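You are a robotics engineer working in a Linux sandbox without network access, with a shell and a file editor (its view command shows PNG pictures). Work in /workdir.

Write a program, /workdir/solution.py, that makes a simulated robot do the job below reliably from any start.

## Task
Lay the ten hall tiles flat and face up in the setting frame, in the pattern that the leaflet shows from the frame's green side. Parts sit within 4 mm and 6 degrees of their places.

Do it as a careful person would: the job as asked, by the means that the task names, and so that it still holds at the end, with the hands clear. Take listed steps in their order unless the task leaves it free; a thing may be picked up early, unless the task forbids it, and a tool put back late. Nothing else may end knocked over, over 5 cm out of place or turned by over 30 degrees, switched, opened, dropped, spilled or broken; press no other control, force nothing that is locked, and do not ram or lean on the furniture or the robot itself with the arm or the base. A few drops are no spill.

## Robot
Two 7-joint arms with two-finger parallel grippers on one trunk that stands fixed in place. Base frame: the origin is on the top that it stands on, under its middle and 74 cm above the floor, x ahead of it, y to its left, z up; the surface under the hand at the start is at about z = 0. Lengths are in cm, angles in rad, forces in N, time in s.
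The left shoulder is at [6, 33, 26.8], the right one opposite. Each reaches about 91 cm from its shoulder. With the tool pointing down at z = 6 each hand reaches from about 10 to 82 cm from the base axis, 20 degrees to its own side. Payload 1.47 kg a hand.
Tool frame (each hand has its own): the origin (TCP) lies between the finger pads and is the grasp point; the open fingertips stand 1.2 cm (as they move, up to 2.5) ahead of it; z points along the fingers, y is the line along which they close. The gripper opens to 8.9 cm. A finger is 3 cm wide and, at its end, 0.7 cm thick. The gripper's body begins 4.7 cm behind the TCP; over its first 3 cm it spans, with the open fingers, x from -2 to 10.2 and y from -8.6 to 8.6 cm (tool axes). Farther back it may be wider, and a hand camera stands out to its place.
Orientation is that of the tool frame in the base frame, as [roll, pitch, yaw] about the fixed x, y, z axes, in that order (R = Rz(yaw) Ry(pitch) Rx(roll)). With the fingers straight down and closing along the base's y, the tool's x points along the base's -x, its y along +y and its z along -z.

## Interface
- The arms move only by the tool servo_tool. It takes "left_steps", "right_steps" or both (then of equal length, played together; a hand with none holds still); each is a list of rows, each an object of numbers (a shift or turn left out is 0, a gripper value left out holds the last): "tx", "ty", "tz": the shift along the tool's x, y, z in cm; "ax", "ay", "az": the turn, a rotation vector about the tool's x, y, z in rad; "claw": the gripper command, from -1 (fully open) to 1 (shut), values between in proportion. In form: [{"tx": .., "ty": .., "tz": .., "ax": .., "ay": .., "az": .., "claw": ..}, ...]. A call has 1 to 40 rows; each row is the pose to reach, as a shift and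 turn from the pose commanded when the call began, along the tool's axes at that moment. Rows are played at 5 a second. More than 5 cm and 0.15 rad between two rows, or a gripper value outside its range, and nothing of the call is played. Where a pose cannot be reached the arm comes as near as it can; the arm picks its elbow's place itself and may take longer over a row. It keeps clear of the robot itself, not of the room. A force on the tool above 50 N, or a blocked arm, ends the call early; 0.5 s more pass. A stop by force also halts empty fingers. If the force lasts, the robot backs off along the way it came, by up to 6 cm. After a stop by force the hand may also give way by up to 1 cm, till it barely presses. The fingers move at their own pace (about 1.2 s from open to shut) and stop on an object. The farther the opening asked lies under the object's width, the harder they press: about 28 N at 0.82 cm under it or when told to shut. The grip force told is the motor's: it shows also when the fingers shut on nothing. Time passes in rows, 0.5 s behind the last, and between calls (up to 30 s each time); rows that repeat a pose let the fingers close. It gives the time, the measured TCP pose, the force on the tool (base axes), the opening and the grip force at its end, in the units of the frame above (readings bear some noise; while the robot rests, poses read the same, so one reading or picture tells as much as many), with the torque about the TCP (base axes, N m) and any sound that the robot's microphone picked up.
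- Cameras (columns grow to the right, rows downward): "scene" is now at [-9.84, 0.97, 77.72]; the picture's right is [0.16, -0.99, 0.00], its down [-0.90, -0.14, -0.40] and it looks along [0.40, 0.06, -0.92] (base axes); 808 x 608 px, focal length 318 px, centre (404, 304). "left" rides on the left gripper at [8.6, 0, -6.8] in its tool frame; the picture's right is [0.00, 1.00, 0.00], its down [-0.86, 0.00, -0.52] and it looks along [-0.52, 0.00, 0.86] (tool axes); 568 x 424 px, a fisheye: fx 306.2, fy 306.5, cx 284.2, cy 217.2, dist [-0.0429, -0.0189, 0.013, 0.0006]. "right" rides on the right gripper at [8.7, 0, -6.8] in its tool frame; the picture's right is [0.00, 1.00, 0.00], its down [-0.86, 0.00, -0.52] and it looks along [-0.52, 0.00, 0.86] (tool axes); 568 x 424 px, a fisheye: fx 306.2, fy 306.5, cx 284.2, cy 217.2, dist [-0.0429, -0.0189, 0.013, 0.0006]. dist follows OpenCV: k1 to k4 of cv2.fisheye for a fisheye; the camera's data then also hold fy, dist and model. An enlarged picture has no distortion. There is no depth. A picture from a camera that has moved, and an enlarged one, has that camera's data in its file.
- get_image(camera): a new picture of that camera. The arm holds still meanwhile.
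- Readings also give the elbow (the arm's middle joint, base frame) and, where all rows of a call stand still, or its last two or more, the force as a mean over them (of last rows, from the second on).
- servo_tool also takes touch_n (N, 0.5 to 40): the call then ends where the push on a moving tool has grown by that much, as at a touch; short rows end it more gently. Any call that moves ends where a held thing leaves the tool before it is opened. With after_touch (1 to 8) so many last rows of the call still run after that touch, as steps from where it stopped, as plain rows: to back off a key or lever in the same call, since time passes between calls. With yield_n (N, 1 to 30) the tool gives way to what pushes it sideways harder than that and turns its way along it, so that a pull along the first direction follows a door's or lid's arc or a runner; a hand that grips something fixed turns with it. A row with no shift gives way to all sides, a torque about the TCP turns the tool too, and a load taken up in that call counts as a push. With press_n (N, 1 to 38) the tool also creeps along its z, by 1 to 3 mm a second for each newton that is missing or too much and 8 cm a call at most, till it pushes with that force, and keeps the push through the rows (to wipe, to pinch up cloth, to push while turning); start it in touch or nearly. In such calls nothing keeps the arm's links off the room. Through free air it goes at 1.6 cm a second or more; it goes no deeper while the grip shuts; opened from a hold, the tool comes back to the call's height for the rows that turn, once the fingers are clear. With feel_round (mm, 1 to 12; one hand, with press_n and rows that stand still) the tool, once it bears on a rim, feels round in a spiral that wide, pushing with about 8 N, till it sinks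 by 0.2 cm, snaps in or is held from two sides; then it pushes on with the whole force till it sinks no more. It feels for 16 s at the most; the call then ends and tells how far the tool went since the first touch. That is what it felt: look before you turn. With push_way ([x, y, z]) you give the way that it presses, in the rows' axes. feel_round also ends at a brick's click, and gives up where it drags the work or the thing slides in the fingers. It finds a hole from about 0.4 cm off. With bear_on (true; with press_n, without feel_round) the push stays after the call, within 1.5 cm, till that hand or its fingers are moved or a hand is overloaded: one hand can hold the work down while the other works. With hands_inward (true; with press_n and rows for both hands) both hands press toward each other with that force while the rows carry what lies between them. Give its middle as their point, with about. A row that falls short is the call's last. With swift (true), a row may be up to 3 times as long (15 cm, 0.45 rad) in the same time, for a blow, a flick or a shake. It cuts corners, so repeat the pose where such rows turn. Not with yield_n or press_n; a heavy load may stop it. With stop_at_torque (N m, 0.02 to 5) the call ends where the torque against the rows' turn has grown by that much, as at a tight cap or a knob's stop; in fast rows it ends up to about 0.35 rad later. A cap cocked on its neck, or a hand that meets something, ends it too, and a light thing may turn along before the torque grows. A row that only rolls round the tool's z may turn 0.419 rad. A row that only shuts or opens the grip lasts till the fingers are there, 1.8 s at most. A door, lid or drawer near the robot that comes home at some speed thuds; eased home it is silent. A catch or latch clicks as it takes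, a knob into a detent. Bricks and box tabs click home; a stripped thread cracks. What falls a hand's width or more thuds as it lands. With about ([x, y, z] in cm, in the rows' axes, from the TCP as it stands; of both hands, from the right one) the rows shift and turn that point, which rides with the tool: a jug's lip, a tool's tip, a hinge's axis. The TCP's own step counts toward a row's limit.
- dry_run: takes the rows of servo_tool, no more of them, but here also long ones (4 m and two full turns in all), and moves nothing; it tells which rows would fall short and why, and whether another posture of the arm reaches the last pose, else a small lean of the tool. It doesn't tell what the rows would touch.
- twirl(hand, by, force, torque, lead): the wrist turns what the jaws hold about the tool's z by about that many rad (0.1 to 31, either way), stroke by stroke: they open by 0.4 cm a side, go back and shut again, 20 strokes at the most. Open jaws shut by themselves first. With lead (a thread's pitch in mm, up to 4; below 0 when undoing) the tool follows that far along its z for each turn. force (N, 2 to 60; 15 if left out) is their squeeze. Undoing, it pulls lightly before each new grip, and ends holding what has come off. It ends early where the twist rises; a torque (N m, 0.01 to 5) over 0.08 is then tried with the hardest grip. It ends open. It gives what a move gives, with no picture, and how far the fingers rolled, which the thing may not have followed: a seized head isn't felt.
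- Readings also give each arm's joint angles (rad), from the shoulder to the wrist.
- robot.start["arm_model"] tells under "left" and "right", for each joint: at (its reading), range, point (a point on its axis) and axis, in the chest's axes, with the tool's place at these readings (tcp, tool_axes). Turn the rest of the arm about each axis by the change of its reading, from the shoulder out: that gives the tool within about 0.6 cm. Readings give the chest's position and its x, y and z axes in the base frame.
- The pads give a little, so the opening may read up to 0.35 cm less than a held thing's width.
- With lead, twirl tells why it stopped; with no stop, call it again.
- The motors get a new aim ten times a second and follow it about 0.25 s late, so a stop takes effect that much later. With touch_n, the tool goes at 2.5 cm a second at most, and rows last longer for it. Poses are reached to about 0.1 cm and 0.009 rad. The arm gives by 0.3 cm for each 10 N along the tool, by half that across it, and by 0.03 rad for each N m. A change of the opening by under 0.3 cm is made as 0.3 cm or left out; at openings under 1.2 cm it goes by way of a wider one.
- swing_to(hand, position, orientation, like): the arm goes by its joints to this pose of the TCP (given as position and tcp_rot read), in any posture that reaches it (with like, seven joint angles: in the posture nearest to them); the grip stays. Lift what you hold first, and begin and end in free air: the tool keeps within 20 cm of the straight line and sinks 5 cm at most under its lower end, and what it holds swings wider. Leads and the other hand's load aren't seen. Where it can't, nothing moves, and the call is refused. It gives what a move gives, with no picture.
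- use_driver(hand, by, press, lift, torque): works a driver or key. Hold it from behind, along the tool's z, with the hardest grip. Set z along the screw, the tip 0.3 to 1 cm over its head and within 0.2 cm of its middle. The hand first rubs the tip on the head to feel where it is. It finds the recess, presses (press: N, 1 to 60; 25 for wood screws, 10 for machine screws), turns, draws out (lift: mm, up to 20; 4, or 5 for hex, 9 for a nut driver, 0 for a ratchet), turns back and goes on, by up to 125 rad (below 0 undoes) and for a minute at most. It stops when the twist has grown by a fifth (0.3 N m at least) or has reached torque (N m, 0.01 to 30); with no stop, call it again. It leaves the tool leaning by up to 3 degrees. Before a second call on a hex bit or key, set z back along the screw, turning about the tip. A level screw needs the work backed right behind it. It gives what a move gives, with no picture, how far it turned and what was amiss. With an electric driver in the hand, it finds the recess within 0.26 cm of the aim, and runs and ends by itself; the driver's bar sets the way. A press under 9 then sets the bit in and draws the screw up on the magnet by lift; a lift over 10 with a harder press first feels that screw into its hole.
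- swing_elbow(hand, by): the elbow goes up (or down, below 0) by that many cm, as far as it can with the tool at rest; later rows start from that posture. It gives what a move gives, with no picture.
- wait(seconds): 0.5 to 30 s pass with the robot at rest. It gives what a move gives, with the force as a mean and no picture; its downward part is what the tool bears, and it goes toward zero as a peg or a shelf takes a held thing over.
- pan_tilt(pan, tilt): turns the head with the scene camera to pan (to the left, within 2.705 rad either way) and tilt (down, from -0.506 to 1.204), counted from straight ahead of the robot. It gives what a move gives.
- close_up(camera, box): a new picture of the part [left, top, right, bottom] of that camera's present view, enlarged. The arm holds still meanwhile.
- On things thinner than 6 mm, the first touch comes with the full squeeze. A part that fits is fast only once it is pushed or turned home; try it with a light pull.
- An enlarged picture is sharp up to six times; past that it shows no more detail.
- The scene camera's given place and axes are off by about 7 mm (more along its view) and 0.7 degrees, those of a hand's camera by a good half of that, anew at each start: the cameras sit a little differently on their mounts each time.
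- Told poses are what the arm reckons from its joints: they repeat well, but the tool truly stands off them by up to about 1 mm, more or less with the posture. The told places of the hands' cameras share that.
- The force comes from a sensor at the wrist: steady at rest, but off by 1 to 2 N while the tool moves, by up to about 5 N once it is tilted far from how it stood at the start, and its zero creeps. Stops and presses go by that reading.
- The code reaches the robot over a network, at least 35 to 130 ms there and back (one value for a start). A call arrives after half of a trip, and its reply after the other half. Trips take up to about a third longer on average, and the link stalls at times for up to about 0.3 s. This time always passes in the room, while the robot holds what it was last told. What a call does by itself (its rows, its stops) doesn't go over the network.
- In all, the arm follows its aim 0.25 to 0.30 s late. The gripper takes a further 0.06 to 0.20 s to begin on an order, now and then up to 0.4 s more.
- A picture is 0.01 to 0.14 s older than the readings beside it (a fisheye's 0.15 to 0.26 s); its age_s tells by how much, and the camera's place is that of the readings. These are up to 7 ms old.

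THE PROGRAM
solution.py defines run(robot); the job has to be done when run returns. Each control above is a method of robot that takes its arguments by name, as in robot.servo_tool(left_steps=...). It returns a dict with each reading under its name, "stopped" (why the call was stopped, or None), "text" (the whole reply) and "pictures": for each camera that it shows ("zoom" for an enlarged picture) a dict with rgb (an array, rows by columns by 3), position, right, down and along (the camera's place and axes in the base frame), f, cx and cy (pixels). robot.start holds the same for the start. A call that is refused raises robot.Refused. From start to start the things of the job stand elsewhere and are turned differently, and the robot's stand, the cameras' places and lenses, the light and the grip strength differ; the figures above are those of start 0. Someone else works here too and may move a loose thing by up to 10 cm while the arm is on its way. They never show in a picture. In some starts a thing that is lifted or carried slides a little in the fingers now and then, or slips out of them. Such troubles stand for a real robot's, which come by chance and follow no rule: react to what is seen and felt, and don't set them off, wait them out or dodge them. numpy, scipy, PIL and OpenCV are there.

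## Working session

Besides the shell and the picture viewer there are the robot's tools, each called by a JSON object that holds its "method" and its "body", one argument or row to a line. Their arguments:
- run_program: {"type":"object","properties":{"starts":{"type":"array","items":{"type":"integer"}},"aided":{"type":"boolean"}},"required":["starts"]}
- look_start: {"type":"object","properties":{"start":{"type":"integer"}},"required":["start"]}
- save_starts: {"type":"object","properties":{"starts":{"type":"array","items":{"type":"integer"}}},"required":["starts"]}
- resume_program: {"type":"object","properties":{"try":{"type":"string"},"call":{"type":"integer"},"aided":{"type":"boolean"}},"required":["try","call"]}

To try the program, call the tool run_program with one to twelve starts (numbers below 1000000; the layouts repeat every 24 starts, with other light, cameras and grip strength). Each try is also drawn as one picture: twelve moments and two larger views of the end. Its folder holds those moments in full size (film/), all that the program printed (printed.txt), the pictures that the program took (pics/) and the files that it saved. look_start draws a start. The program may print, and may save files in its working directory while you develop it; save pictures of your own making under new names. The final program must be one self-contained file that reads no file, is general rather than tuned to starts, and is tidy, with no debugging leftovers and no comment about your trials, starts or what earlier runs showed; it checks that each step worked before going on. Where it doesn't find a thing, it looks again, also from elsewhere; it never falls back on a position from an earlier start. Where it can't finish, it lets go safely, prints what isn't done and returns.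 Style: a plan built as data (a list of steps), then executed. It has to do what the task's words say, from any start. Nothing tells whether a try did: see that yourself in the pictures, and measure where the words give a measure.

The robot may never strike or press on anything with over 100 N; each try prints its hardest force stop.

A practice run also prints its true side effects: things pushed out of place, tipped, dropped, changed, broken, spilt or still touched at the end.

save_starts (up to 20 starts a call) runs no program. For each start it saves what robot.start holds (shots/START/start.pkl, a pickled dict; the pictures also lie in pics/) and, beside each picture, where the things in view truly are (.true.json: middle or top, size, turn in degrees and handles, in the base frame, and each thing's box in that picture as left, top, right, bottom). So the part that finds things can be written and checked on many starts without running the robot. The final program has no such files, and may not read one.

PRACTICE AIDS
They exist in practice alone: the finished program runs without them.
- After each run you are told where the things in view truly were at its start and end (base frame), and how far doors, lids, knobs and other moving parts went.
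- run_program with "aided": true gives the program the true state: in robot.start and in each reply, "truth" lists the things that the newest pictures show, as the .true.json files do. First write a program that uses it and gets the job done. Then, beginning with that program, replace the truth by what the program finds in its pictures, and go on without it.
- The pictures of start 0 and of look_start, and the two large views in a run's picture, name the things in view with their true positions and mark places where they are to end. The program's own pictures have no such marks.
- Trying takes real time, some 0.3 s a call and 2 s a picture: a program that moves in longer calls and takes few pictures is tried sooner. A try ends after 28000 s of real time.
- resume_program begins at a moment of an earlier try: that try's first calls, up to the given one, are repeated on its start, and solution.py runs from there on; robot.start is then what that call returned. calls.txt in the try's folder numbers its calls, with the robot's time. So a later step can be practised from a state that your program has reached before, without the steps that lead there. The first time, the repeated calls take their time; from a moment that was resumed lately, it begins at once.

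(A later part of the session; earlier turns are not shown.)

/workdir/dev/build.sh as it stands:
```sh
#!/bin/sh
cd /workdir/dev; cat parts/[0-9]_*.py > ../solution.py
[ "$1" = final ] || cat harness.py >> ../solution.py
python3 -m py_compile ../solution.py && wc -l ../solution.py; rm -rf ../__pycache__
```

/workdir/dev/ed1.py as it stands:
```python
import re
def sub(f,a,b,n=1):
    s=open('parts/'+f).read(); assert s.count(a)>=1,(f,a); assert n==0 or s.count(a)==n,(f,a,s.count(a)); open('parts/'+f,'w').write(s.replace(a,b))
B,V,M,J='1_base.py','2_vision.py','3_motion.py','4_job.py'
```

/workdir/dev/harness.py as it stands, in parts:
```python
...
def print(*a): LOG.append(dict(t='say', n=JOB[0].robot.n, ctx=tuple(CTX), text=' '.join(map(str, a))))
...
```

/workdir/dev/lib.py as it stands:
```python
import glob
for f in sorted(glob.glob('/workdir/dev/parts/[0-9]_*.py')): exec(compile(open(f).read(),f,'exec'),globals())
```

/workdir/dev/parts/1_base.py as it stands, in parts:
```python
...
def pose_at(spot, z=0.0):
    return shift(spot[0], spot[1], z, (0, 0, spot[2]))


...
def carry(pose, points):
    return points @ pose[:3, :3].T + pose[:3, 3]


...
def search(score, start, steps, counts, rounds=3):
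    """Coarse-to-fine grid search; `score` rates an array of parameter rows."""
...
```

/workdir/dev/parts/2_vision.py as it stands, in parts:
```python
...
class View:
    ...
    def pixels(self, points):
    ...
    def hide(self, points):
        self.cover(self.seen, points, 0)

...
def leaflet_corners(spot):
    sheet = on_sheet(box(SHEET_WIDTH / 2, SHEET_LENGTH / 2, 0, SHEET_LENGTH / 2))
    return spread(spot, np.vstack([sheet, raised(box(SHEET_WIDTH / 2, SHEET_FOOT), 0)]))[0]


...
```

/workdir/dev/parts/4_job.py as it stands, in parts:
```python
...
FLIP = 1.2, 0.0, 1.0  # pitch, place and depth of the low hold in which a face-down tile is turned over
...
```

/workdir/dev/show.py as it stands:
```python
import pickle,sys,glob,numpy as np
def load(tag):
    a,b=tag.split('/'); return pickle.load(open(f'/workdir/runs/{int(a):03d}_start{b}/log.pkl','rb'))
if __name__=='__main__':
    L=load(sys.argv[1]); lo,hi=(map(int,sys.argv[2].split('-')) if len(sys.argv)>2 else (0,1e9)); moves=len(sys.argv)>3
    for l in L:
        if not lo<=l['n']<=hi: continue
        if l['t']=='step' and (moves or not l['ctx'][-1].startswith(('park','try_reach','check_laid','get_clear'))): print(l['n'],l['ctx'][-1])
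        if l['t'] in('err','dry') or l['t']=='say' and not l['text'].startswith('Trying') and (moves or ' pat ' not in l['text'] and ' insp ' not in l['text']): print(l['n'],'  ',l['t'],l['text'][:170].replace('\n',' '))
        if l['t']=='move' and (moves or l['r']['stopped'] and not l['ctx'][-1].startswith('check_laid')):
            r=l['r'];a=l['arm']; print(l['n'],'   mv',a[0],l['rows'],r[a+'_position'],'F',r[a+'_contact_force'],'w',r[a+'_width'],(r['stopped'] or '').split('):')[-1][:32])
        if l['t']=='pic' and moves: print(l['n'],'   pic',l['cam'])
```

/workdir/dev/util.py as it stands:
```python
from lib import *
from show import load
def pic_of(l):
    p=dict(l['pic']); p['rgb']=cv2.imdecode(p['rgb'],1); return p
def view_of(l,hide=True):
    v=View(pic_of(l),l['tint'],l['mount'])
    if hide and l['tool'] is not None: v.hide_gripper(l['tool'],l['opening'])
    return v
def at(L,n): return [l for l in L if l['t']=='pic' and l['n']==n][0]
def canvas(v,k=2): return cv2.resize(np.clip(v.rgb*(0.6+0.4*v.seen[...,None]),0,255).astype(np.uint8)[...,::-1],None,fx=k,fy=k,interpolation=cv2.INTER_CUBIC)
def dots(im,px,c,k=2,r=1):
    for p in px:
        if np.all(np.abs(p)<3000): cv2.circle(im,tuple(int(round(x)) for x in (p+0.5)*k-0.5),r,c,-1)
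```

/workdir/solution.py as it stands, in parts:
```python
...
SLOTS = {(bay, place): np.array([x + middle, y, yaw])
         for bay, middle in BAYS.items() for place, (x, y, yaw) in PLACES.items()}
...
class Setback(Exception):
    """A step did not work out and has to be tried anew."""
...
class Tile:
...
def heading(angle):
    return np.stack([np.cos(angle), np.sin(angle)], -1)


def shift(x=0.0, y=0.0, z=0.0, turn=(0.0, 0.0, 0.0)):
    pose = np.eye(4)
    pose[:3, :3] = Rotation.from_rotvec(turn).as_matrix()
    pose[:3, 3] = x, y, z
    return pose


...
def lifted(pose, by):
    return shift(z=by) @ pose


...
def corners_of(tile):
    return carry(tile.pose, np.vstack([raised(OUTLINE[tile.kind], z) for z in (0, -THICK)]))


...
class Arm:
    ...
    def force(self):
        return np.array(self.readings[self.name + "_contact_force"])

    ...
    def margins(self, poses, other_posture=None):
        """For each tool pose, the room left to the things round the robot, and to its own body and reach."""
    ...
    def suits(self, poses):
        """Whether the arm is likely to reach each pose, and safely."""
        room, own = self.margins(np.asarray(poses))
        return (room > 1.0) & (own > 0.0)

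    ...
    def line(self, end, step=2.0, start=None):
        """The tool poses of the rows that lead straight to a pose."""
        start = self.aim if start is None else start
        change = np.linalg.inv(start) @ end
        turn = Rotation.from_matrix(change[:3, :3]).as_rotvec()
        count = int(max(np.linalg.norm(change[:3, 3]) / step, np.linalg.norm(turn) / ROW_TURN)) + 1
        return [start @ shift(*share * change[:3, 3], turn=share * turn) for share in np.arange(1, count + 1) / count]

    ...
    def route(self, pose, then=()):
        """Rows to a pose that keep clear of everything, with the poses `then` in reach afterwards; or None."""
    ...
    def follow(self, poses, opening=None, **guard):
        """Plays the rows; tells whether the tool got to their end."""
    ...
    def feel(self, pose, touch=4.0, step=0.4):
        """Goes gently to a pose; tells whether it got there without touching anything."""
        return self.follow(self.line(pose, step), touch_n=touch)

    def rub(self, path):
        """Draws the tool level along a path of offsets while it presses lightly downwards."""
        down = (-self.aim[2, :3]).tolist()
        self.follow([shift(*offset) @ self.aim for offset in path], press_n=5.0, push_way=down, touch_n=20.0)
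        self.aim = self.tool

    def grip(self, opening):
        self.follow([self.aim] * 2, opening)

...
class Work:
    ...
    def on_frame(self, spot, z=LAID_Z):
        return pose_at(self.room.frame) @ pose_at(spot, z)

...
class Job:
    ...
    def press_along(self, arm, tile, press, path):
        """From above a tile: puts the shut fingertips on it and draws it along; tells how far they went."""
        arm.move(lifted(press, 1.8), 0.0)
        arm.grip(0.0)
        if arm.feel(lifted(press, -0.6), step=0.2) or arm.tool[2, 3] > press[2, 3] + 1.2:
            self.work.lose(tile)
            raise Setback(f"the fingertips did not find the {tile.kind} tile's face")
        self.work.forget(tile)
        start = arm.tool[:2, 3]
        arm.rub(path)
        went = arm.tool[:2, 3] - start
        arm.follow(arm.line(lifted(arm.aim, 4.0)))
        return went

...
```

```bash
cd /workdir/dev; cat > /tmp/e.py <<'E'
exec(open('ed1.py').read())
def cut(f,a,b,new):
    s=open('parts/'+f).read(); i=s.index(a); j=s.index(b,i); open('parts/'+f,'w').write(s[:i]+new+s[j:])
cut(M,'    def rub(','    def grip(','''    def rub(self, path, idle):
        """Draws the tool level along a path of offsets, bearing down with 5 N more than the reading `idle`."""
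        origin = self.aim[:2, 3]
        for number, part in enumerate(np.array_split(path, len(path) // 7 + 1)):
            if number and self.force[2] - idle < 1.5 and self.feel(lifted(self.aim, -1.0), step=0.2):
                return
            pressed = lifted(self.aim, np.clip(0.03 * (self.force[2] - idle - 5), -0.15, 0.1))
            if not self.follow([pressed] + [shift(*origin + offset - pressed[:2, 3]) @ pressed for offset in part],
                               touch_n=20.0):
                return

''')
sub(J,'''        arm.grip(0.0)
        if arm.feel(lifted(press, -0.6)''','''        arm.grip(0.0)
        idle = arm.force[2]
        if arm.feel(lifted(press, -0.6)''')
sub(J,'arm.rub(path)','arm.rub(path, idle)')
E
python3 /tmp/e.py; cat > exp4.py <<'E'

# dev test: throws tiles down at random, to exercise the recoveries
_set_in = Job.set_in; _R = {}
def _dropper(self, slot, seat):
    rng = _R.setdefault('r', np.random.default_rng(int(abs(self.room.frame[0]) * 1000))); arm = seat.arm
    if _R.get('n', 0) >= 6 or slot in _R or rng.random() > 0.6: return _set_in(self, slot, seat)
    _R[slot] = 1
    for _ in range(30):
        near = self.work.on_frame(SLOTS[slot])[:2, 3] + rng.normal(0, rng.choice((1.0, 3.0, 8.0)), 2)
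        lean = rng.choice((0, 0.5, 1.0)); way = rng.uniform(0, 7)
        pose = shift(*near, 0) @ shift(turn=(*lean * heading(way), 0)) @ shift(turn=(0, 0, rng.normal(0, 0.4))) @ shift(*-arm.aim[:3, 3]) @ arm.aim
        pose = lifted(pose, 5 + rng.uniform(0, 3) - corners_of(Tile(arm.load.kind, pose @ arm.load.held))[:, 2].min())
        if arm.margins(np.array([pose]))[0][0] > 3 and arm.suits([pose])[0] and (rows := arm.route(pose)) is not None: break
    else: return _set_in(self, slot, seat)
    _R['n'] = _R.get('n', 0) + 1
    if arm.follow(rows): arm.grip(arm.load.width + 1.5); arm.follow(arm.line(lifted(arm.aim, 2))); arm.grip(arm.load.width - 1.0)
    raise Setback('xxx DROPPED')
Job.set_in = _dropper
E
./build.sh; cat exp4.py >> ../solution.py
```

```text
2063 ../solution.py
```

{"method": "run_program", "body": {
  "starts": [24,27,29,32,39,43],
  "aided": true
}}

```text
start 24: the program ran to its end; ended at 1032 s after 731 calls; force stops 0; side effects: none; picture: runs/020_start24/film.png
truly, at the start (base frame, cm): tile setting frame middle [33.8, 0.6, 1.3], turned -89.0 degrees; red flower tile middle [41.4, -28.7, 0.8], turned -85.0 degrees; black mitred tile middle [13.2, 7.5, 0.8], turned -152.0 degrees; black mitred tile middle [21.2, -35.3, 0.8], turned 54.0 degrees; cream mitred tile middle [32.6, -20.1, 0.8], turned 150.0 degrees; cream mitred tile middle [31.0, 43.2, 0.8], turned 141.0 degrees; blue flower tile middle [19.6, 45.9, 0.8], turned -165.0 degrees; cream mitred tile middle [8.6, 24.3, 0.8], turned 173.0 degrees; cream mitred tile middle [14.2, -4.8, 0.8], turned 154.0 degrees; black mitred tile middle [36.0, 24.3, 0.8], turned 32.0 degrees; black mitred tile middle [13.7, -21.2, 0.8], turned 132.0 degrees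; hall tile leaflet middle [62.0, -2.2, 13.3], turned -95.0 degrees
truly, at the end (base frame, cm): tile setting frame middle [33.8, 0.6, 1.3], turned -89.0 degrees; red flower tile middle [33.8, 6.1, 2.7], turned 90.0 degrees; black mitred tile middle [33.7, 9.9, 2.7], turned -179.0 degrees; black mitred tile middle [34.0, -8.7, 2.7], turned 1.0 degrees; cream mitred tile middle [33.8, 2.1, 2.7], turned 0.0 degrees; cream mitred tile middle [33.9, -0.9, 2.7], turned -179.0 degrees; blue flower tile middle [34.0, -4.7, 2.7], turned 1.0 degrees; cream mitred tile middle [37.7, -4.6, 2.7], turned 91.0 degrees; cream mitred tile middle [29.9, 5.9, 2.7], turned -89.0 degrees; black mitred tile middle [37.6, 6.2, 2.7], turned 91.0 degrees; black mitred tile middle [30.1, -5.0, 2.7], turned -90.0 degrees
GOOD 10 worst 0.14 1.0 laid 10 dry 126 cpu 96 setbacks 0 []

start 27: the program ran to its end; ended at 1790 s after 1123 calls; force stops 0; side effects: none; picture: runs/020_start27/film.png
truly, at the start (base frame, cm): tile setting frame middle [30.1, -37.9, 1.3], turned 175.0 degrees; red flower tile middle [38.8, -58.7, 0.8], turned -166.0 degrees; black mitred tile middle [30.5, -12.8, 0.8], turned 18.0 degrees; black mitred tile middle [8.2, -52.6, 0.8], turned 60.0 degrees; cream mitred tile middle [27.9, -81.7, 0.8], turned -175.0 degrees; cream mitred tile middle [51.4, 7.3, 0.8], turned 143.0 degrees; blue flower tile middle [38.7, -4.4, 0.8], turned 76.0 degrees; cream mitred tile middle [5.6, -18.3, 0.8], turned -107.0 degrees; cream mitred tile middle [13.4, -67.1, 0.8], turned 110.0 degrees; black mitred tile middle [27.7, 3.8, 0.8], turned 105.0 degrees; black mitred tile middle [31.0, -64.1, 0.8], turned -103.0 degrees; hall tile leaflet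 middle [58.4, -35.4, 13.3], turned -93.0 degrees
truly, at the end (base frame, cm): tile setting frame middle [30.1, -37.9, 1.3], turned 175.0 degrees; red flower tile middle [35.7, -38.4, 2.7], turned 175.0 degrees; black mitred tile middle [46.9, -42.7, 1.3], turned 82.0 degrees; black mitred tile middle [21.0, -37.3, 2.7], turned -95.0 degrees; cream mitred tile middle [35.8, -34.7, 2.7], turned 175.0 degrees; cream mitred tile middle [28.7, -37.9, 2.7], turned 85.0 degrees; blue flower tile middle [25.0, -37.3, 2.7], turned 85.0 degrees; cream mitred tile middle [24.5, -41.4, 2.7], turned -5.0 degrees; cream mitred tile middle [31.8, -38.3, 2.7], turned -96.0 degrees; black mitred tile middle [35.4, -42.3, 2.7], turned -6.0 degrees; black mitred tile middle [39.4, -38.7, 2.7], turned 85.0 degrees
GOOD 9 worst 0.31 1.0 laid 9 dry 235 cpu 365 setbacks 2 ['Stopped: no black tile is to be found.', 'Not laid: near slot of the right bay']

start 29: the program ran to its end; ended at 880 s after 676 calls; force stops 0; side effects: none; picture: runs/020_start29/film.png
truly, at the start (base frame, cm): tile setting frame middle [29.4, 20.9, 1.3], turned -98.0 degrees; red flower tile middle [29.5, 0.7, 0.8], turned -179.0 degrees; black mitred tile middle [44.3, 23.9, 0.8], turned 90.0 degrees; black mitred tile middle [39.4, -4.6, 0.8], turned -63.0 degrees; cream mitred tile middle [24.4, -25.9, 0.8], turned 4.0 degrees; cream mitred tile middle [49.0, 41.7, 0.8], turned 7.0 degrees; blue flower tile middle [27.2, 48.7, 0.8], turned -99.0 degrees; cream mitred tile middle [20.8, 68.9, 0.8], turned -56.0 degrees; cream mitred tile middle [50.5, -16.0, 0.8], turned 39.0 degrees; black mitred tile middle [12.6, 44.9, 0.8], turned -125.0 degrees; black mitred tile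 middle [14.7, -5.3, 0.8], turned -15.0 degrees; hall tile leaflet middle [60.1, 14.7, 13.3], turned -99.0 degrees
truly, at the end (base frame, cm): tile setting frame middle [29.4, 20.9, 1.3], turned -98.0 degrees; red flower tile middle [30.2, 26.4, 2.7], turned -8.0 degrees; black mitred tile middle [30.8, 30.2, 2.7], turned 172.0 degrees; black mitred tile middle [28.4, 11.8, 2.7], turned -8.0 degrees; cream mitred tile middle [29.7, 22.5, 2.7], turned -8.0 degrees; cream mitred tile middle [32.6, 15.2, 2.7], turned 82.0 degrees; blue flower tile middle [28.9, 15.7, 2.7], turned -8.0 degrees; cream mitred tile middle [29.4, 19.4, 2.7], turned 172.0 degrees; cream mitred tile middle [26.5, 27.0, 2.7], turned -98.0 degrees; black mitred tile middle [25.0, 16.2, 2.7], turned -98.0 degrees; black mitred tile middle [34.1, 25.6, 2.7], turned 82.0 degrees
GOOD 10 worst 0.29 0.0 laid 10 dry 121 cpu 78 setbacks 1 []

start 32: the program ran to its end; ended at 1151 s after 764 calls; force stops 0; side effects: none; picture: runs/020_start32/film.png
truly, at the start (base frame, cm): tile setting frame middle [34.4, -7.6, 1.3], turned 106.0 degrees; red flower tile middle [29.5, -29.0, 0.8], turned 76.0 degrees; black mitred tile middle [12.3, -0.5, 0.8], turned 133.0 degrees; black mitred tile middle [43.8, -45.2, 0.8], turned 52.0 degrees; cream mitred tile middle [19.9, -46.9, 0.8], turned -9.0 degrees; cream mitred tile middle [44.8, 23.7, 0.8], turned -22.0 degrees; blue flower tile middle [19.8, 33.1, 0.8], turned -72.0 degrees; cream mitred tile middle [18.5, 16.2, 0.8], turned 106.0 degrees; cream mitred tile middle [17.5, -26.9, 0.8], turned -86.0 degrees; black mitred tile middle [5.5, 17.9, 0.8], turned -11.0 degrees; black mitred tile middle [30.2, -45.0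, 0.8], turned -56.0 degrees; hall tile leaflet middle [61.8, -8.6, 13.3], turned -95.0 degrees
truly, at the end (base frame, cm): tile setting frame middle [34.4, -7.6, 1.3], turned 106.0 degrees; red flower tile middle [35.9, -12.9, 2.7], turned -164.0 degrees; black mitred tile middle [31.7, 1.2, 2.7], turned -163.0 degrees; black mitred tile middle [32.2, -14.0, 2.7], turned -74.0 degrees; cream mitred tile middle [34.1, -6.2, 2.7], turned 16.0 degrees; cream mitred tile middle [34.9, -9.2, 2.7], turned -163.0 degrees; blue flower tile middle [32.9, -2.5, 2.7], turned -164.0 degrees; cream mitred tile middle [39.6, -11.8, 2.7], turned 107.0 degrees; cream mitred tile middle [29.2, -3.7, 2.7], turned -73.0 degrees; black mitred tile middle [36.5, -1.2, 2.7], turned 107.0 degrees; black mitred tile middle [37.1, -16.5, 2.7], turned 16.0 degrees
GOOD 10 worst 0.23 1.0 laid 10 dry 135 cpu 109 setbacks 0 []

start 39: the program ran to its end; ended at 1213 s after 848 calls; force stops 0; side effects: none; picture: runs/020_start39/film.png
truly, at the start (base frame, cm): tile setting frame middle [32.1, -11.5, 1.3], turned 99.0 degrees; red flower tile middle [16.2, -21.5, 0.8], turned 176.0 degrees; black mitred tile middle [9.9, 10.6, 0.8], turned 87.0 degrees; black mitred tile middle [16.4, -42.0, 0.8], turned -117.0 degrees; cream mitred tile middle [36.1, -55.4, 0.8], turned -99.0 degrees; cream mitred tile middle [25.1, 31.3, 0.8], turned 50.0 degrees; blue flower tile middle [45.8, 23.4, 0.8], turned 80.0 degrees; cream mitred tile middle [18.0, 16.5, 0.8], turned -84.0 degrees; cream mitred tile middle [32.9, -36.4, 0.8], turned 77.0 degrees; black mitred tile middle [32.9, 11.7, 0.8], turned -1.0 degrees; black mitred tile middle [30.0, -52.7, 0.8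], turned -88.0 degrees; hall tile leaflet middle [61.7, -0.6, 13.3], turned -94.0 degrees
truly, at the end (base frame, cm): tile setting frame middle [32.1, -11.5, 1.3], turned 99.0 degrees; red flower tile middle [32.9, -16.8, 2.7], turned -170.0 degrees; black mitred tile middle [29.2, -17.7, 2.7], turned -81.0 degrees; black mitred tile middle [35.1, -5.6, 2.7], turned 99.0 degrees; cream mitred tile middle [27.4, -6.9, 2.7], turned -81.0 degrees; cream mitred tile middle [31.9, -10.0, 2.7], turned 9.0 degrees; blue flower tile middle [31.3, -6.2, 2.7], turned 10.0 degrees; cream mitred tile middle [32.2, -13.1, 2.7], turned -170.0 degrees; cream mitred tile middle [36.7, -16.1, 2.7], turned 100.0 degrees; black mitred tile middle [33.8, -20.6, 2.7], turned 9.0 degrees; black mitred tile middle [30.7, -2.5, 2.7], turned -170.0 degrees
GOOD 10 worst 0.27 1.0 laid 10 dry 149 cpu 93 setbacks 2 []

start 43: the program ran to its end; ended at 1242 s after 859 calls; force stops 1, the hardest at 61 N; side effects: none; picture: runs/020_start43/film.png
truly, at the start (base frame, cm): tile setting frame middle [34.4, -3.4, 1.3], turned -99.0 degrees; red flower tile middle [13.3, -7.0, 0.8], turned -169.0 degrees; black mitred tile middle [40.0, 20.4, 0.8], turned -71.0 degrees; black mitred tile middle [32.9, -32.0, 0.8], turned 104.0 degrees; cream mitred tile middle [35.7, -22.7, 0.8], turned 172.0 degrees; cream mitred tile middle [12.2, 49.4, 0.8], turned 129.0 degrees; blue flower tile middle [34.5, 33.0, 0.8], turned 77.0 degrees; cream mitred tile middle [28.2, 47.0, 0.8], turned -163.0 degrees; cream mitred tile middle [9.5, -19.4, 0.8], turned -154.0 degrees; black mitred tile middle [18.9, 21.9, 0.8], turned -99.0 degrees; black mitred tile middle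 [49.4, -33.9, 0.8], turned -86.0 degrees; hall tile leaflet middle [62.7, -1.2, 13.3], turned -91.0 degrees
truly, at the end (base frame, cm): tile setting frame middle [34.4, -3.4, 1.3], turned -99.0 degrees; red flower tile middle [35.4, 2.0, 2.7], turned 171.0 degrees; black mitred tile middle [36.0, 5.8, 2.7], turned 171.0 degrees; black mitred tile middle [39.1, 1.5, 2.7], turned 80.0 degrees; cream mitred tile middle [34.7, -1.8, 2.7], turned -8.0 degrees; cream mitred tile middle [34.3, -4.9, 2.7], turned 171.0 degrees; blue flower tile middle [33.7, -8.7, 2.7], turned 171.0 degrees; cream mitred tile middle [31.6, 2.5, 2.7], turned -100.0 degrees; cream mitred tile middle [37.5, -9.2, 2.7], turned 81.0 degrees; black mitred tile middle [29.9, -8.1, 2.7], turned -100.0 degrees; black mitred tile middle [33.2, -12.5, 2.7], turned -9.0 degrees
GOOD 10 worst 0.25 1.0 laid 10 dry 163 cpu 117 setbacks 6 []
```

```bash
cd /workdir/dev; cat > t32.py <<'E'
# the recovery story of each run, short
from show import load
import glob,sys,re
for d in sorted(glob.glob('/workdir/runs/%03d_start*'%int(sys.argv[1]))):
    s=d.split('start')[1]
    if sys.argv[2:] and s not in sys.argv[2:]: continue
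    L=load(f'{sys.argv[1]}/{s}'); out=[]
    for l in L:
        c=l['ctx'][-1] if l['ctx'] else ''
        if l['t']=='say' and 'DROPPED' in l['text']: out.append('\n  %d DROP'%l['n'])
        elif l['t']=='err': out.append('[%d %s]'%(l['n'],re.sub('^the |(left|right|black|cream|red|blue) ','',l['text'])[:30]))
        elif l['t']=='say' and l['text'].startswith('The tile of'): out.append('[AMISS %s]'%l['text'][16:40])
        elif l['t']=='step' and c.split()[0] in('take_stray','shove','settle'):
            m=re.search(r'(\w+)\([^ ]*,([^ ,]*) (t\d+) (\w)[\w ]* (s[\d.]+)\)',c); out.append('%s:%s z%s %s%s %s%s'%(c.split()[0][-5:],m[1][:3],m[2],m[3],m[4],m[5],' FLIP' if c.endswith('1.2') else ''))
        elif l['t']=='step' and c.split()[0] in('hunt','inspect','drag'): out.append(c.split()[0])
        elif l['t']=='move' and l['r']['stopped'] and 'passed its limit' in l['r']['stopped']: out.append('[%d FORCE in %s]'%(l['n'],c.split()[0]))
    print(s,' '.join(out))
E
python3 t32.py 20
```

```text
24 
  105 DROP stray:red z4.6 t18f s0.96 inspect 
  236 DROP stray:cre z2.5 t21f s0.99 drag 
  348 DROP stray:cre z2.6 t172b s0.93 stray:cre z0.0 t180b s0.93 FLIP inspect drag 
  488 DROP stray:blu z2.5 t25f s0.98 drag 
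  577 DROP drag 
  653 DROP stray:bla z3.3 t21f s0.98 inspect
27 
  54 DROP 
  133 DROP stray:red z4.1 t12f s0.96 inspect drag 
  324 DROP stray:cre z4.2 t2f s0.99 inspect 
  416 DROP ettle:blu z3.5 t1f s0.96 inspect hunt hunt hunt hunt hunt [1072 hand cannot get a look at the ] [1120 no tile is to be found]
29 
  54 DROP [109 tile is not where it was] 
  153 DROP stray:red z2.6 t23f s0.96 
  258 DROP 
  349 DROP stray:cre z5.1 t3f s0.49 inspect 
  444 DROP stray:blu z4.5 t14f s0.99 inspect 
  536 DROP stray:bla z4.4 t11f s0.96 inspect drag inspect
32 
  80 DROP stray:bla z4.0 t9f s0.71 inspect 
  211 DROP stray:cre z5.1 t1f s0.76 inspect 
  301 DROP stray:cre z2.5 t171b s0.95 stray:cre z0.0 t180b s0.95 FLIP inspect drag 
  450 DROP stray:cre z0.0 t180b s0.96 stray:cre z0.0 t180b s0.92 FLIP drag drag drag 
  662 DROP stray:bla z4.0 t17f s0.98 inspect inspect
39 
  79 DROP stray:bla z3.8 t77l s0.85 inspect drag 
  202 DROP ettle:red z3.5 t2f s0.98 inspect [AMISS middle slot of the left ] ettle:red z3.5 t1f s0.97 inspect [AMISS middle slot of the left ] stray:red z3.5 t3f s0.98 [298 grip on the tile failed] stray:red z3.5 t0f s0.97 inspect [379 arm did not get to the end of ] 
  402 DROP stray:cre z4.0 t10f s0.99 inspect 
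  512 DROP stray:cre z1.3 t90s s0.80 
  592 DROP stray:cre z4.2 t3f s0.99 inspect drag 
  747 DROP stray:bla z5.0 t0f s0.74 inspect inspect
43 
  105 DROP stray:red z4.3 t2f s0.97 inspect 
  232 DROP stray:cre z2.5 t22f s0.96 drag 
  320 DROP stray:cre z3.2 t89l s0.95 [341 arm did not get to the end of ] [348 arm did not get to the end of ] stray:cre z0.0 t180b s0.92 stray:cre z0.0 t180b s0.89 FLIP inspect drag 
  484 DROP stray:cre z4.2 t2f s0.98 inspect 
  576 DROP stray:blu z3.9 t6f s1.00 [598 FORCE in put_down] [598 tile slipped out of the finger] inspect [641 arm falls short of the tile] [648 arm falls short of the tile] 
  722 DROP stray:bla z3.4 t2f s0.91 inspect [794 tile slipped out of the finger] inspect
```

```bash
cd /workdir/dev; python3 show.py 20/43 588-600 m | cut -c1-150; python3 show.py 20/43 332-352 m | cut -c1-150;  python3 show.py 20/43 636-650 | cut -c1-150; echo; python3 show.py 20/27 560-760 | cut -c1-110 | head -30
```

```text
588    pic right
588 take_stray blue(31.7,-11.4,3.9 t6 face s1.00) r/180/0.0
588 park l
590    mv r 18 [31.59, -10.66, 10.56] F [0.1, 0.1, 0.1] w 7.39 
591    mv r 2 [31.64, -11.03, 7.36] F [-0.3, 0.1, 0.0] w 7.39 
592    mv r 8 [31.69, -11.23, 5.62] F [-0.1, -0.1, -0.1] w 7.39 
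593    mv r 2 [31.69, -11.23, 5.63] F [-0.1, 0.3, 0.1] w 5.0 
594    mv r 2 [31.66, -11.26, 8.78] F [-0.3, 0.0, -1.0] w 5.0 
594 put_down r [27.0, -24.0, 3.9]
596    mv r 5 [26.89, -23.99, 8.25] F [-0.2, 0.0, -0.7] w 5.0 
597    mv r 2 [27.01, -23.99, 5.91] F [0.0, -0.2, -0.5] w 5.0 
598    mv r 12 [27.04, -23.95, 3.96] F [0.0, -0.8, 3.0] w 4.01  the force on the tool passed it
598    err the blue tile slipped out of the fingers
598 get_clear 
599    mv r 4 [26.94, -23.94, 10.93] F [-0.1, -0.1, 0.0] w 4.01 
599 find_near blue [27.0, -24.0] 0.45
599 park l
332    pic left
332 take_stray cream(35.4,-6.5,3.2 t89 long edge s0.95) l/0/0.0
332 park r
334    mv l 12 [34.92, -7.39, 11.26] F [-0.1, 0.2, 0.1] w 4.01 
335    mv l 2 [34.95, -7.36, 8.04] F [0.1, 0.3, 0.8] w 4.01 
336    mv l 8 [34.93, -7.27, 6.22] F [-0.1, -0.2, 0.7] w 4.01 
337    mv l 2 [34.94, -7.28, 6.23] F [0.2, -0.3, 0.6] w 1.6 
338    mv l 2 [34.94, -7.26, 9.26] F [0.0, 0.1, -0.6] w 1.6 
338 put_down l [18.0, 0.0, 3.1]
340    mv l 22 [17.98, 1.41, 11.37] F [0.4, 0.2, -0.3] w 1.6 
341    mv l 3 [17.99, 1.4, 10.59] F [-0.2, 0.2, -0.3] w 1.6 
341    err the left arm did not get to the end of its move
341 get_clear 
341 put_down l [18.0, 0.0, 3.1]
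343    mv l 1 [17.89, 1.53, 11.5] F [0.3, 0.3, -0.9] w 1.6 
344    mv l 3 [17.95, 1.51, 6.08] F [0.2, 0.4, -0.5] w 1.6 
345    mv l 12 [17.86, 1.46, 3.49] F [0.1, -0.2, 0.2] w 1.6  the force on the tool changed b
346    mv l 2 [17.99, 1.46, 3.49] F [0.1, 0.2, 0.0] w 2.32 
347    mv l 4 [17.94, 3.33, 5.15] F [-0.2, 0.1, -0.2] w 2.32 
348    mv l 2 [17.95, 3.32, 5.75] F [0.1, 0.1, -0.3] w 2.32 
348    err the left arm did not get to the end of its move
348 get_clear 
349    mv l 2 [17.95, 3.34, 5.82] F [-0.1, 0.0, 0.0] w 2.93 
350    mv l 3 [17.95, 3.33, 5.82] F [0.0, 0.2, 0.0] w 2.93 
350 find_near cream [18.0, 0.0] 0.45
350 park r
352    mv l 7 [20.5, -0.21, 12.96] F [0.1, -0.5, 0.0] w 8.87 
636 take blue(26.8,-23.6,1.6 t0 face s0.99) r/180/0.0
641    err the right arm falls short of the blue tile
643 take blue(26.8,-23.7,1.6 t0 face s1.00) r/90/0.0
648    err the right arm falls short of the blue tile
650 take blue(26.8,-23.7,1.6 t0 face s1.00) r/270/0.0

562 find_near black [-7.2, 8.4] 0.6
574 find_near black [-12.0, -10.0] 0.6
586 find_near black [35.5, -38.5] 0.6
610 find_near black [24.8, -37.6] 0.6
634 hunt black
634 survey 
671 find_near black [-6.4, -3.2] 0.6
683 find_near black [-9.2, 8.0] 0.6
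695 find_near black [-12.4, -11.2] 0.6
707 find_near black [35.5, -38.5] 0.6
731 find_near black [24.8, -37.5] 0.6
755 hunt black
755 survey 
```

```bash
cd /workdir/dev; python3 show.py 20/39 214-300 m | grep -v "pic\|park" | grep -v " mv . [0-9]* .* w 8\.[89]" | cut -c1-150 | head -50; python3 - <<'E'
from util import *
L=load('20/39')
for l in L:
    if l['t']=='pic' and 200<l['n']<320 and l['truth']:
        t=[t for t in l['truth'] if 'red' in t['name']]
        if t: print(l['n'],(carry(np.linalg.inv(pose_at(l['frame'])),np.array(t[0]['centre']))-(-5.4,0,0)).round(2),t[0]['yaw'],t[0]['tilt'],end=' | ')
E
```

```text
214 settle left-middle l red(33.4,-15.5,3.5 t2 face s0.98) T T
216    mv l 8 [33.34, -15.49, 10.47] F [0.1, -0.4, -0.4] w 0.0 
217    mv l 2 [33.43, -15.48, 7.75] F [0.1, -0.3, -0.2] w 0.0 
218    mv l 2 [33.41, -15.47, 7.75] F [0.0, -0.5, -0.3] w 0.0 
219    mv l 13 [33.43, -15.55, 5.96] F [0.4, -0.6, -0.1] w 0.0  the force on the tool changed b
220    mv l 7 [33.03, -16.69, 5.96] F [0.7, -1.3, 1.6] w 0.0 
221    mv l 7 [33.13, -16.98, 5.96] F [-2.9, 0.4, 5.7] w 0.0 
222    mv l 7 [32.82, -16.36, 5.93] F [2.2, 0.8, 4.9] w 0.0 
223    mv l 7 [32.94, -17.38, 5.95] F [-3.1, 0.7, 6.4] w 0.0 
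224    mv l 7 [33.47, -16.34, 5.93] F [0.3, -1.4, 4.4] w 0.0 
225    mv l 6 [32.91, -17.1, 5.94] F [2.3, 2.4, 5.8] w 0.0 
226    mv l 2 [32.62, -17.26, 9.76] F [0.1, -0.1, -0.7] w 0.0 
226 check_laid left-middle l
227    mv l 2 [32.97, -16.88, 7.86] F [-0.1, -0.7, -0.2] w 0.0 
228    mv l 2 [32.97, -16.88, 7.85] F [-0.1, -0.6, -0.2] w 0.0 
229    mv l 17 [32.91, -16.88, 5.94] F [0.1, 0.2, 0.2] w 0.0  the force on the tool changed b
229    say ('left', 'middle') pat True 0.05
230    mv l 2 [32.97, -16.82, 8.46] F [-0.1, -0.3, -0.3] w 0.0 
230 inspect 
233    mv r 0 [26.11, -24.59, 55.97] F [0.1, -0.4, 0.4] w 2.27 
237    mv r 0 [26.11, -24.59, 55.97] F [0.0, -0.3, 0.3] w 2.27 
241    mv r 0 [26.11, -24.59, 55.97] F [0.1, -0.4, 0.3] w 2.27 
242    say ('left', 'left') insp 0.8 [-0.08 -0.09] 0.008 [-0.03  0.05]
242    say ('left', 'far') insp 0.73 [-0.11  0.1 ] -0.002 [-0.11  0.1 ]
242    say ('left', 'middle') insp 0.91 [ 0.49 -0.45] -0.276 [-0.11  0.11]
242    say The tile of the middle slot of the left bay is not in its place.
242 find_near red [33.4, -16.3] 0.45
245    mv r 0 [26.11, -24.59, 55.97] F [0.1, -0.4, 0.2] w 2.27 
249    mv r 0 [26.11, -24.59, 55.97] F [0.2, -0.5, 0.2] w 2.27 
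253    mv r 0 [26.11, -24.59, 55.97] F [0.3, -0.5, 0.3] w 2.27 
254 settle left-middle l red(33.4,-16.3,3.5 t1 face s0.97) T T
256    mv l 8 [33.44, -16.3, 10.47] F [0.2, -0.3, -0.1] w 0.0 
257    mv l 2 [33.46, -16.26, 7.68] F [-0.6, 0.0, 0.1] w 0.0 
258    mv l 2 [33.44, -16.28, 7.71] F [-0.2, -0.2, 0.1] w 0.0 
259    mv l 13 [33.43, -16.28, 5.92] F [0.1, -0.2, 0.1] w 0.0  the force on the tool changed b
260    mv l 8 [32.85, -16.78, 5.95] F [1.3, 2.2, 4.9] w 0.0 
261    mv l 8 [33.09, -16.35, 5.93] F [1.0, -2.2, 3.5] w 0.0 
262    mv l 8 [32.84, -17.27, 5.94] F [-2.0, 3.5, 6.5] w 0.0 
263    mv l 7 [33.49, -16.66, 5.94] F [-0.4, -2.6, 4.5] w 0.0 
264    mv l 7 [32.85, -17.21, 5.95] F [1.9, 2.3, 5.6] w 0.0 
265    mv l 3 [32.65, -17.26, 9.74] F [-0.4, -0.3, -0.4] w 0.0 
265 check_laid left-middle l
266    mv l 2 [32.99, -16.93, 7.94] F [-0.1, -0.1, -0.3] w 0.0 
267    mv l 2 [32.99, -16.92, 7.95] F [-0.1, 0.0, -0.4] w 0.0 
268    mv l 17 [32.95, -16.94, 5.93] F [-0.5, 0.0, 0.2] w 0.0  the force on the tool changed b
268    say ('left', 'middle') pat True 0.04
269    mv l 2 [32.99, -16.88, 8.52] F [-0.8, -0.1, -0.1] w 0.0 
269 inspect 
272    mv r 0 [26.11, -24.59, 55.97] F [0.3, -0.4, 0.2] w 2.27 
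276    mv r 0 [26.11, -24.59, 55.97] F [0.4, -0.4, 0.3] w 2.27 
206 [ 1.17 -0.47  2.7 ] 172.0 0 | 210 [ 1.17 -0.47  2.7 ] 172.0 0 | 214 [ 1.17 -0.47  2.7 ] 172.0 0 | 234 [ 0.43 -0.33  2.7 ] 173.0 0 | 238 [ 0.43 -0.33  2.7 ] 173.0 0 | 242 [ 0.43 -0.33  2.7 ] 173.0 0 | 246 [ 0.47 -0.32  2.7 ] 173.0 0 | 250 [ 0.47 -0.32  2.7 ] 173.0 0 | 254 [ 0.47 -0.32  2.7 ] 173.0 0 | 273 [ 0.32 -0.4   2.7 ] 175.0 0 | 277 [ 0.32 -0.4   2.7 ] 175.0 0 | 281 [ 0.32 -0.4   2.7 ] 175.0 0 | 285 [ 0.34 -0.41  2.7 ] 175.0 0 | 289 [ 0.34 -0.41  2.7 ] 175.0 0 | 293 [ 0.34 -0.41  2.7 ] 175.0 0 | 304 [ 0.24 -0.99  2.7 ] 179.0 0 | 308 [ 0.24 -0.99  2.7 ] 179.0 0 | 312 [ 0.24 -0.99  2.7 ] 179.0 0 | 
```

```bash
cd /workdir/dev; python3 show.py 20/27 48-75 | cut -c1-110; python3 - <<'E'
from util import *
L=load('20/27'); P=[l for l in L if l['t']=='pic' and 54<l['n']<75][:3]+[l for l in L if l['t']=='pic' and l['n']>634][:3]
ims=[]
for l in P:
    v=view_of(l); v.hide(leaflet_corners(l['leaflet'])); im=canvas(v,1.2); dots(im,v.pixels(np.array([[46.9,-42.7,1.3]])),(0,255,0),1.2,2); ims.append(cv2.resize(im,(680,508))); print(l['n'],l['leaflet'].round(1))
cv2.imwrite('/tmp/a.png',np.vstack([np.hstack(ims[:3]),np.hstack(ims[3:6])]))
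E
```

```text
54 find_near black [40.8, -38.4] 0.45
67 take black(30.9,-63.9,1.6 t0 face s0.77) r/0/0.0
58 [ 59.1 -35.6  -1.6]
62 [ 59.1 -35.6  -1.6]
66 [ 59.1 -35.6  -1.6]
637 [ 59.1 -35.6  -1.6]
639 [ 59.1 -35.6  -1.6]
641 [ 59.1 -35.6  -1.6]
```

View /tmp/a.png

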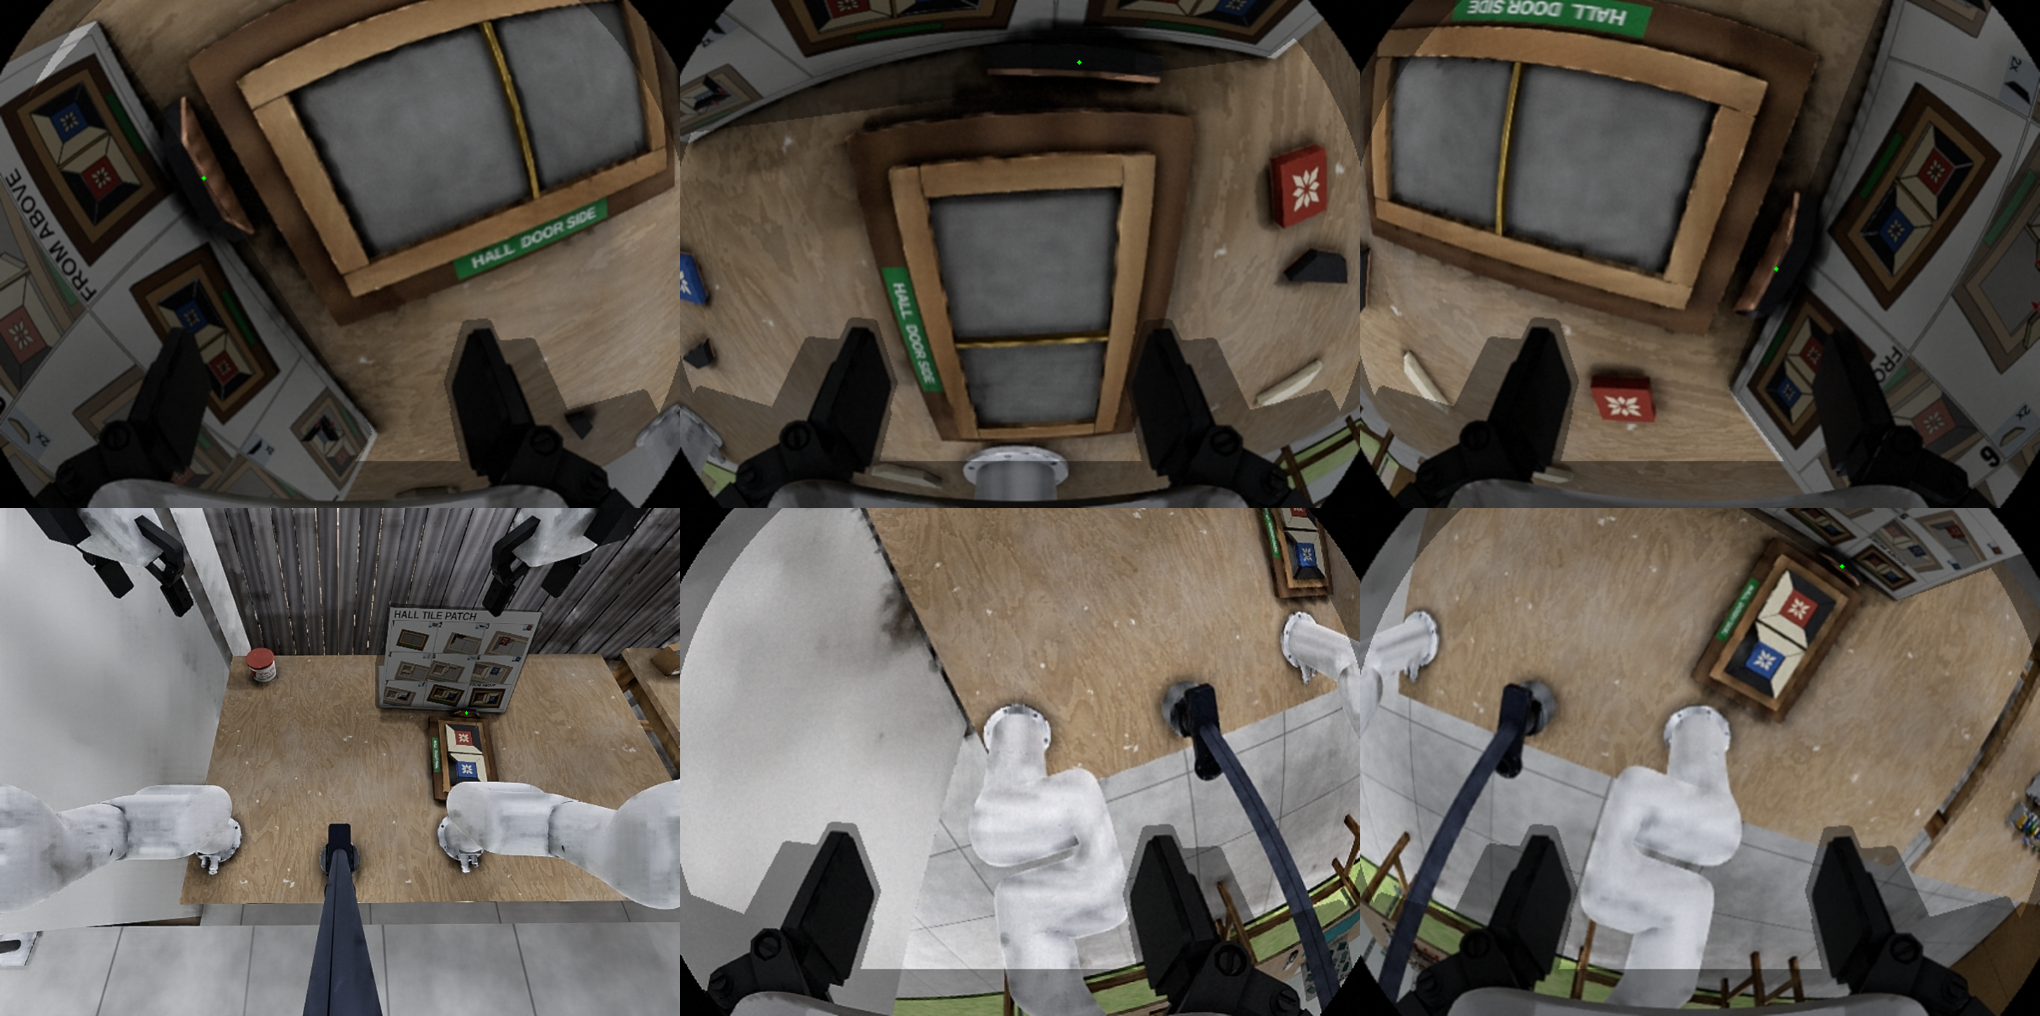

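```bash
cd /workdir/dev; ls; wc -l parts/*; cat build.sh; cat ed1.py
```

```text
base.py
build.sh
data.py
ed1.py
errs.py
exp1.py
exp2.py
exp3.py
exp4.py
geo.py
grid0.png
grid1.png
grid2.png
grid3.png
harness.py
held12.pkl
layouts.py
lib.py
motion0.py
parts
parts_v1
parts_v2
pics.py
show.py
survey.py
t1.py
t10.py
t11.py
t12.py
t13.py
t14.py
t15.py
t16.py
t17.py
t18.py
t19.py
t2.py
t20.py
t21.py
t22.py
t23.py
t24.py
t25.py
t26.py
t27.py
t28.py
t29.py
t3.py
t30.py
t31.py
t32.py
t4.py
t5.py
t6.py
t7.py
t8.py
t9.py
truth.py
util.py
v.png
v2.png
   206 parts/1_base.py
   567 parts/2_vision.py
   275 parts/3_motion.py
   932 parts/4_job.py
  1980 total
#!/bin/sh
cd /workdir/dev; cat parts/[0-9]_*.py > ../solution.py
[ "$1" = final ] || cat harness.py >> ../solution.py
python3 -m py_compile ../solution.py && wc -l ../solution.py; rm -rf ../__pycache__
import re
def sub(f,a,b,n=1):
    s=open('parts/'+f).read(); assert s.count(a)>=1,(f,a); assert n==0 or s.count(a)==n,(f,a,s.count(a)); open('parts/'+f,'w').write(s.replace(a,b))
B,V,M,J='1_base.py','2_vision.py','3_motion.py','4_job.py'
```

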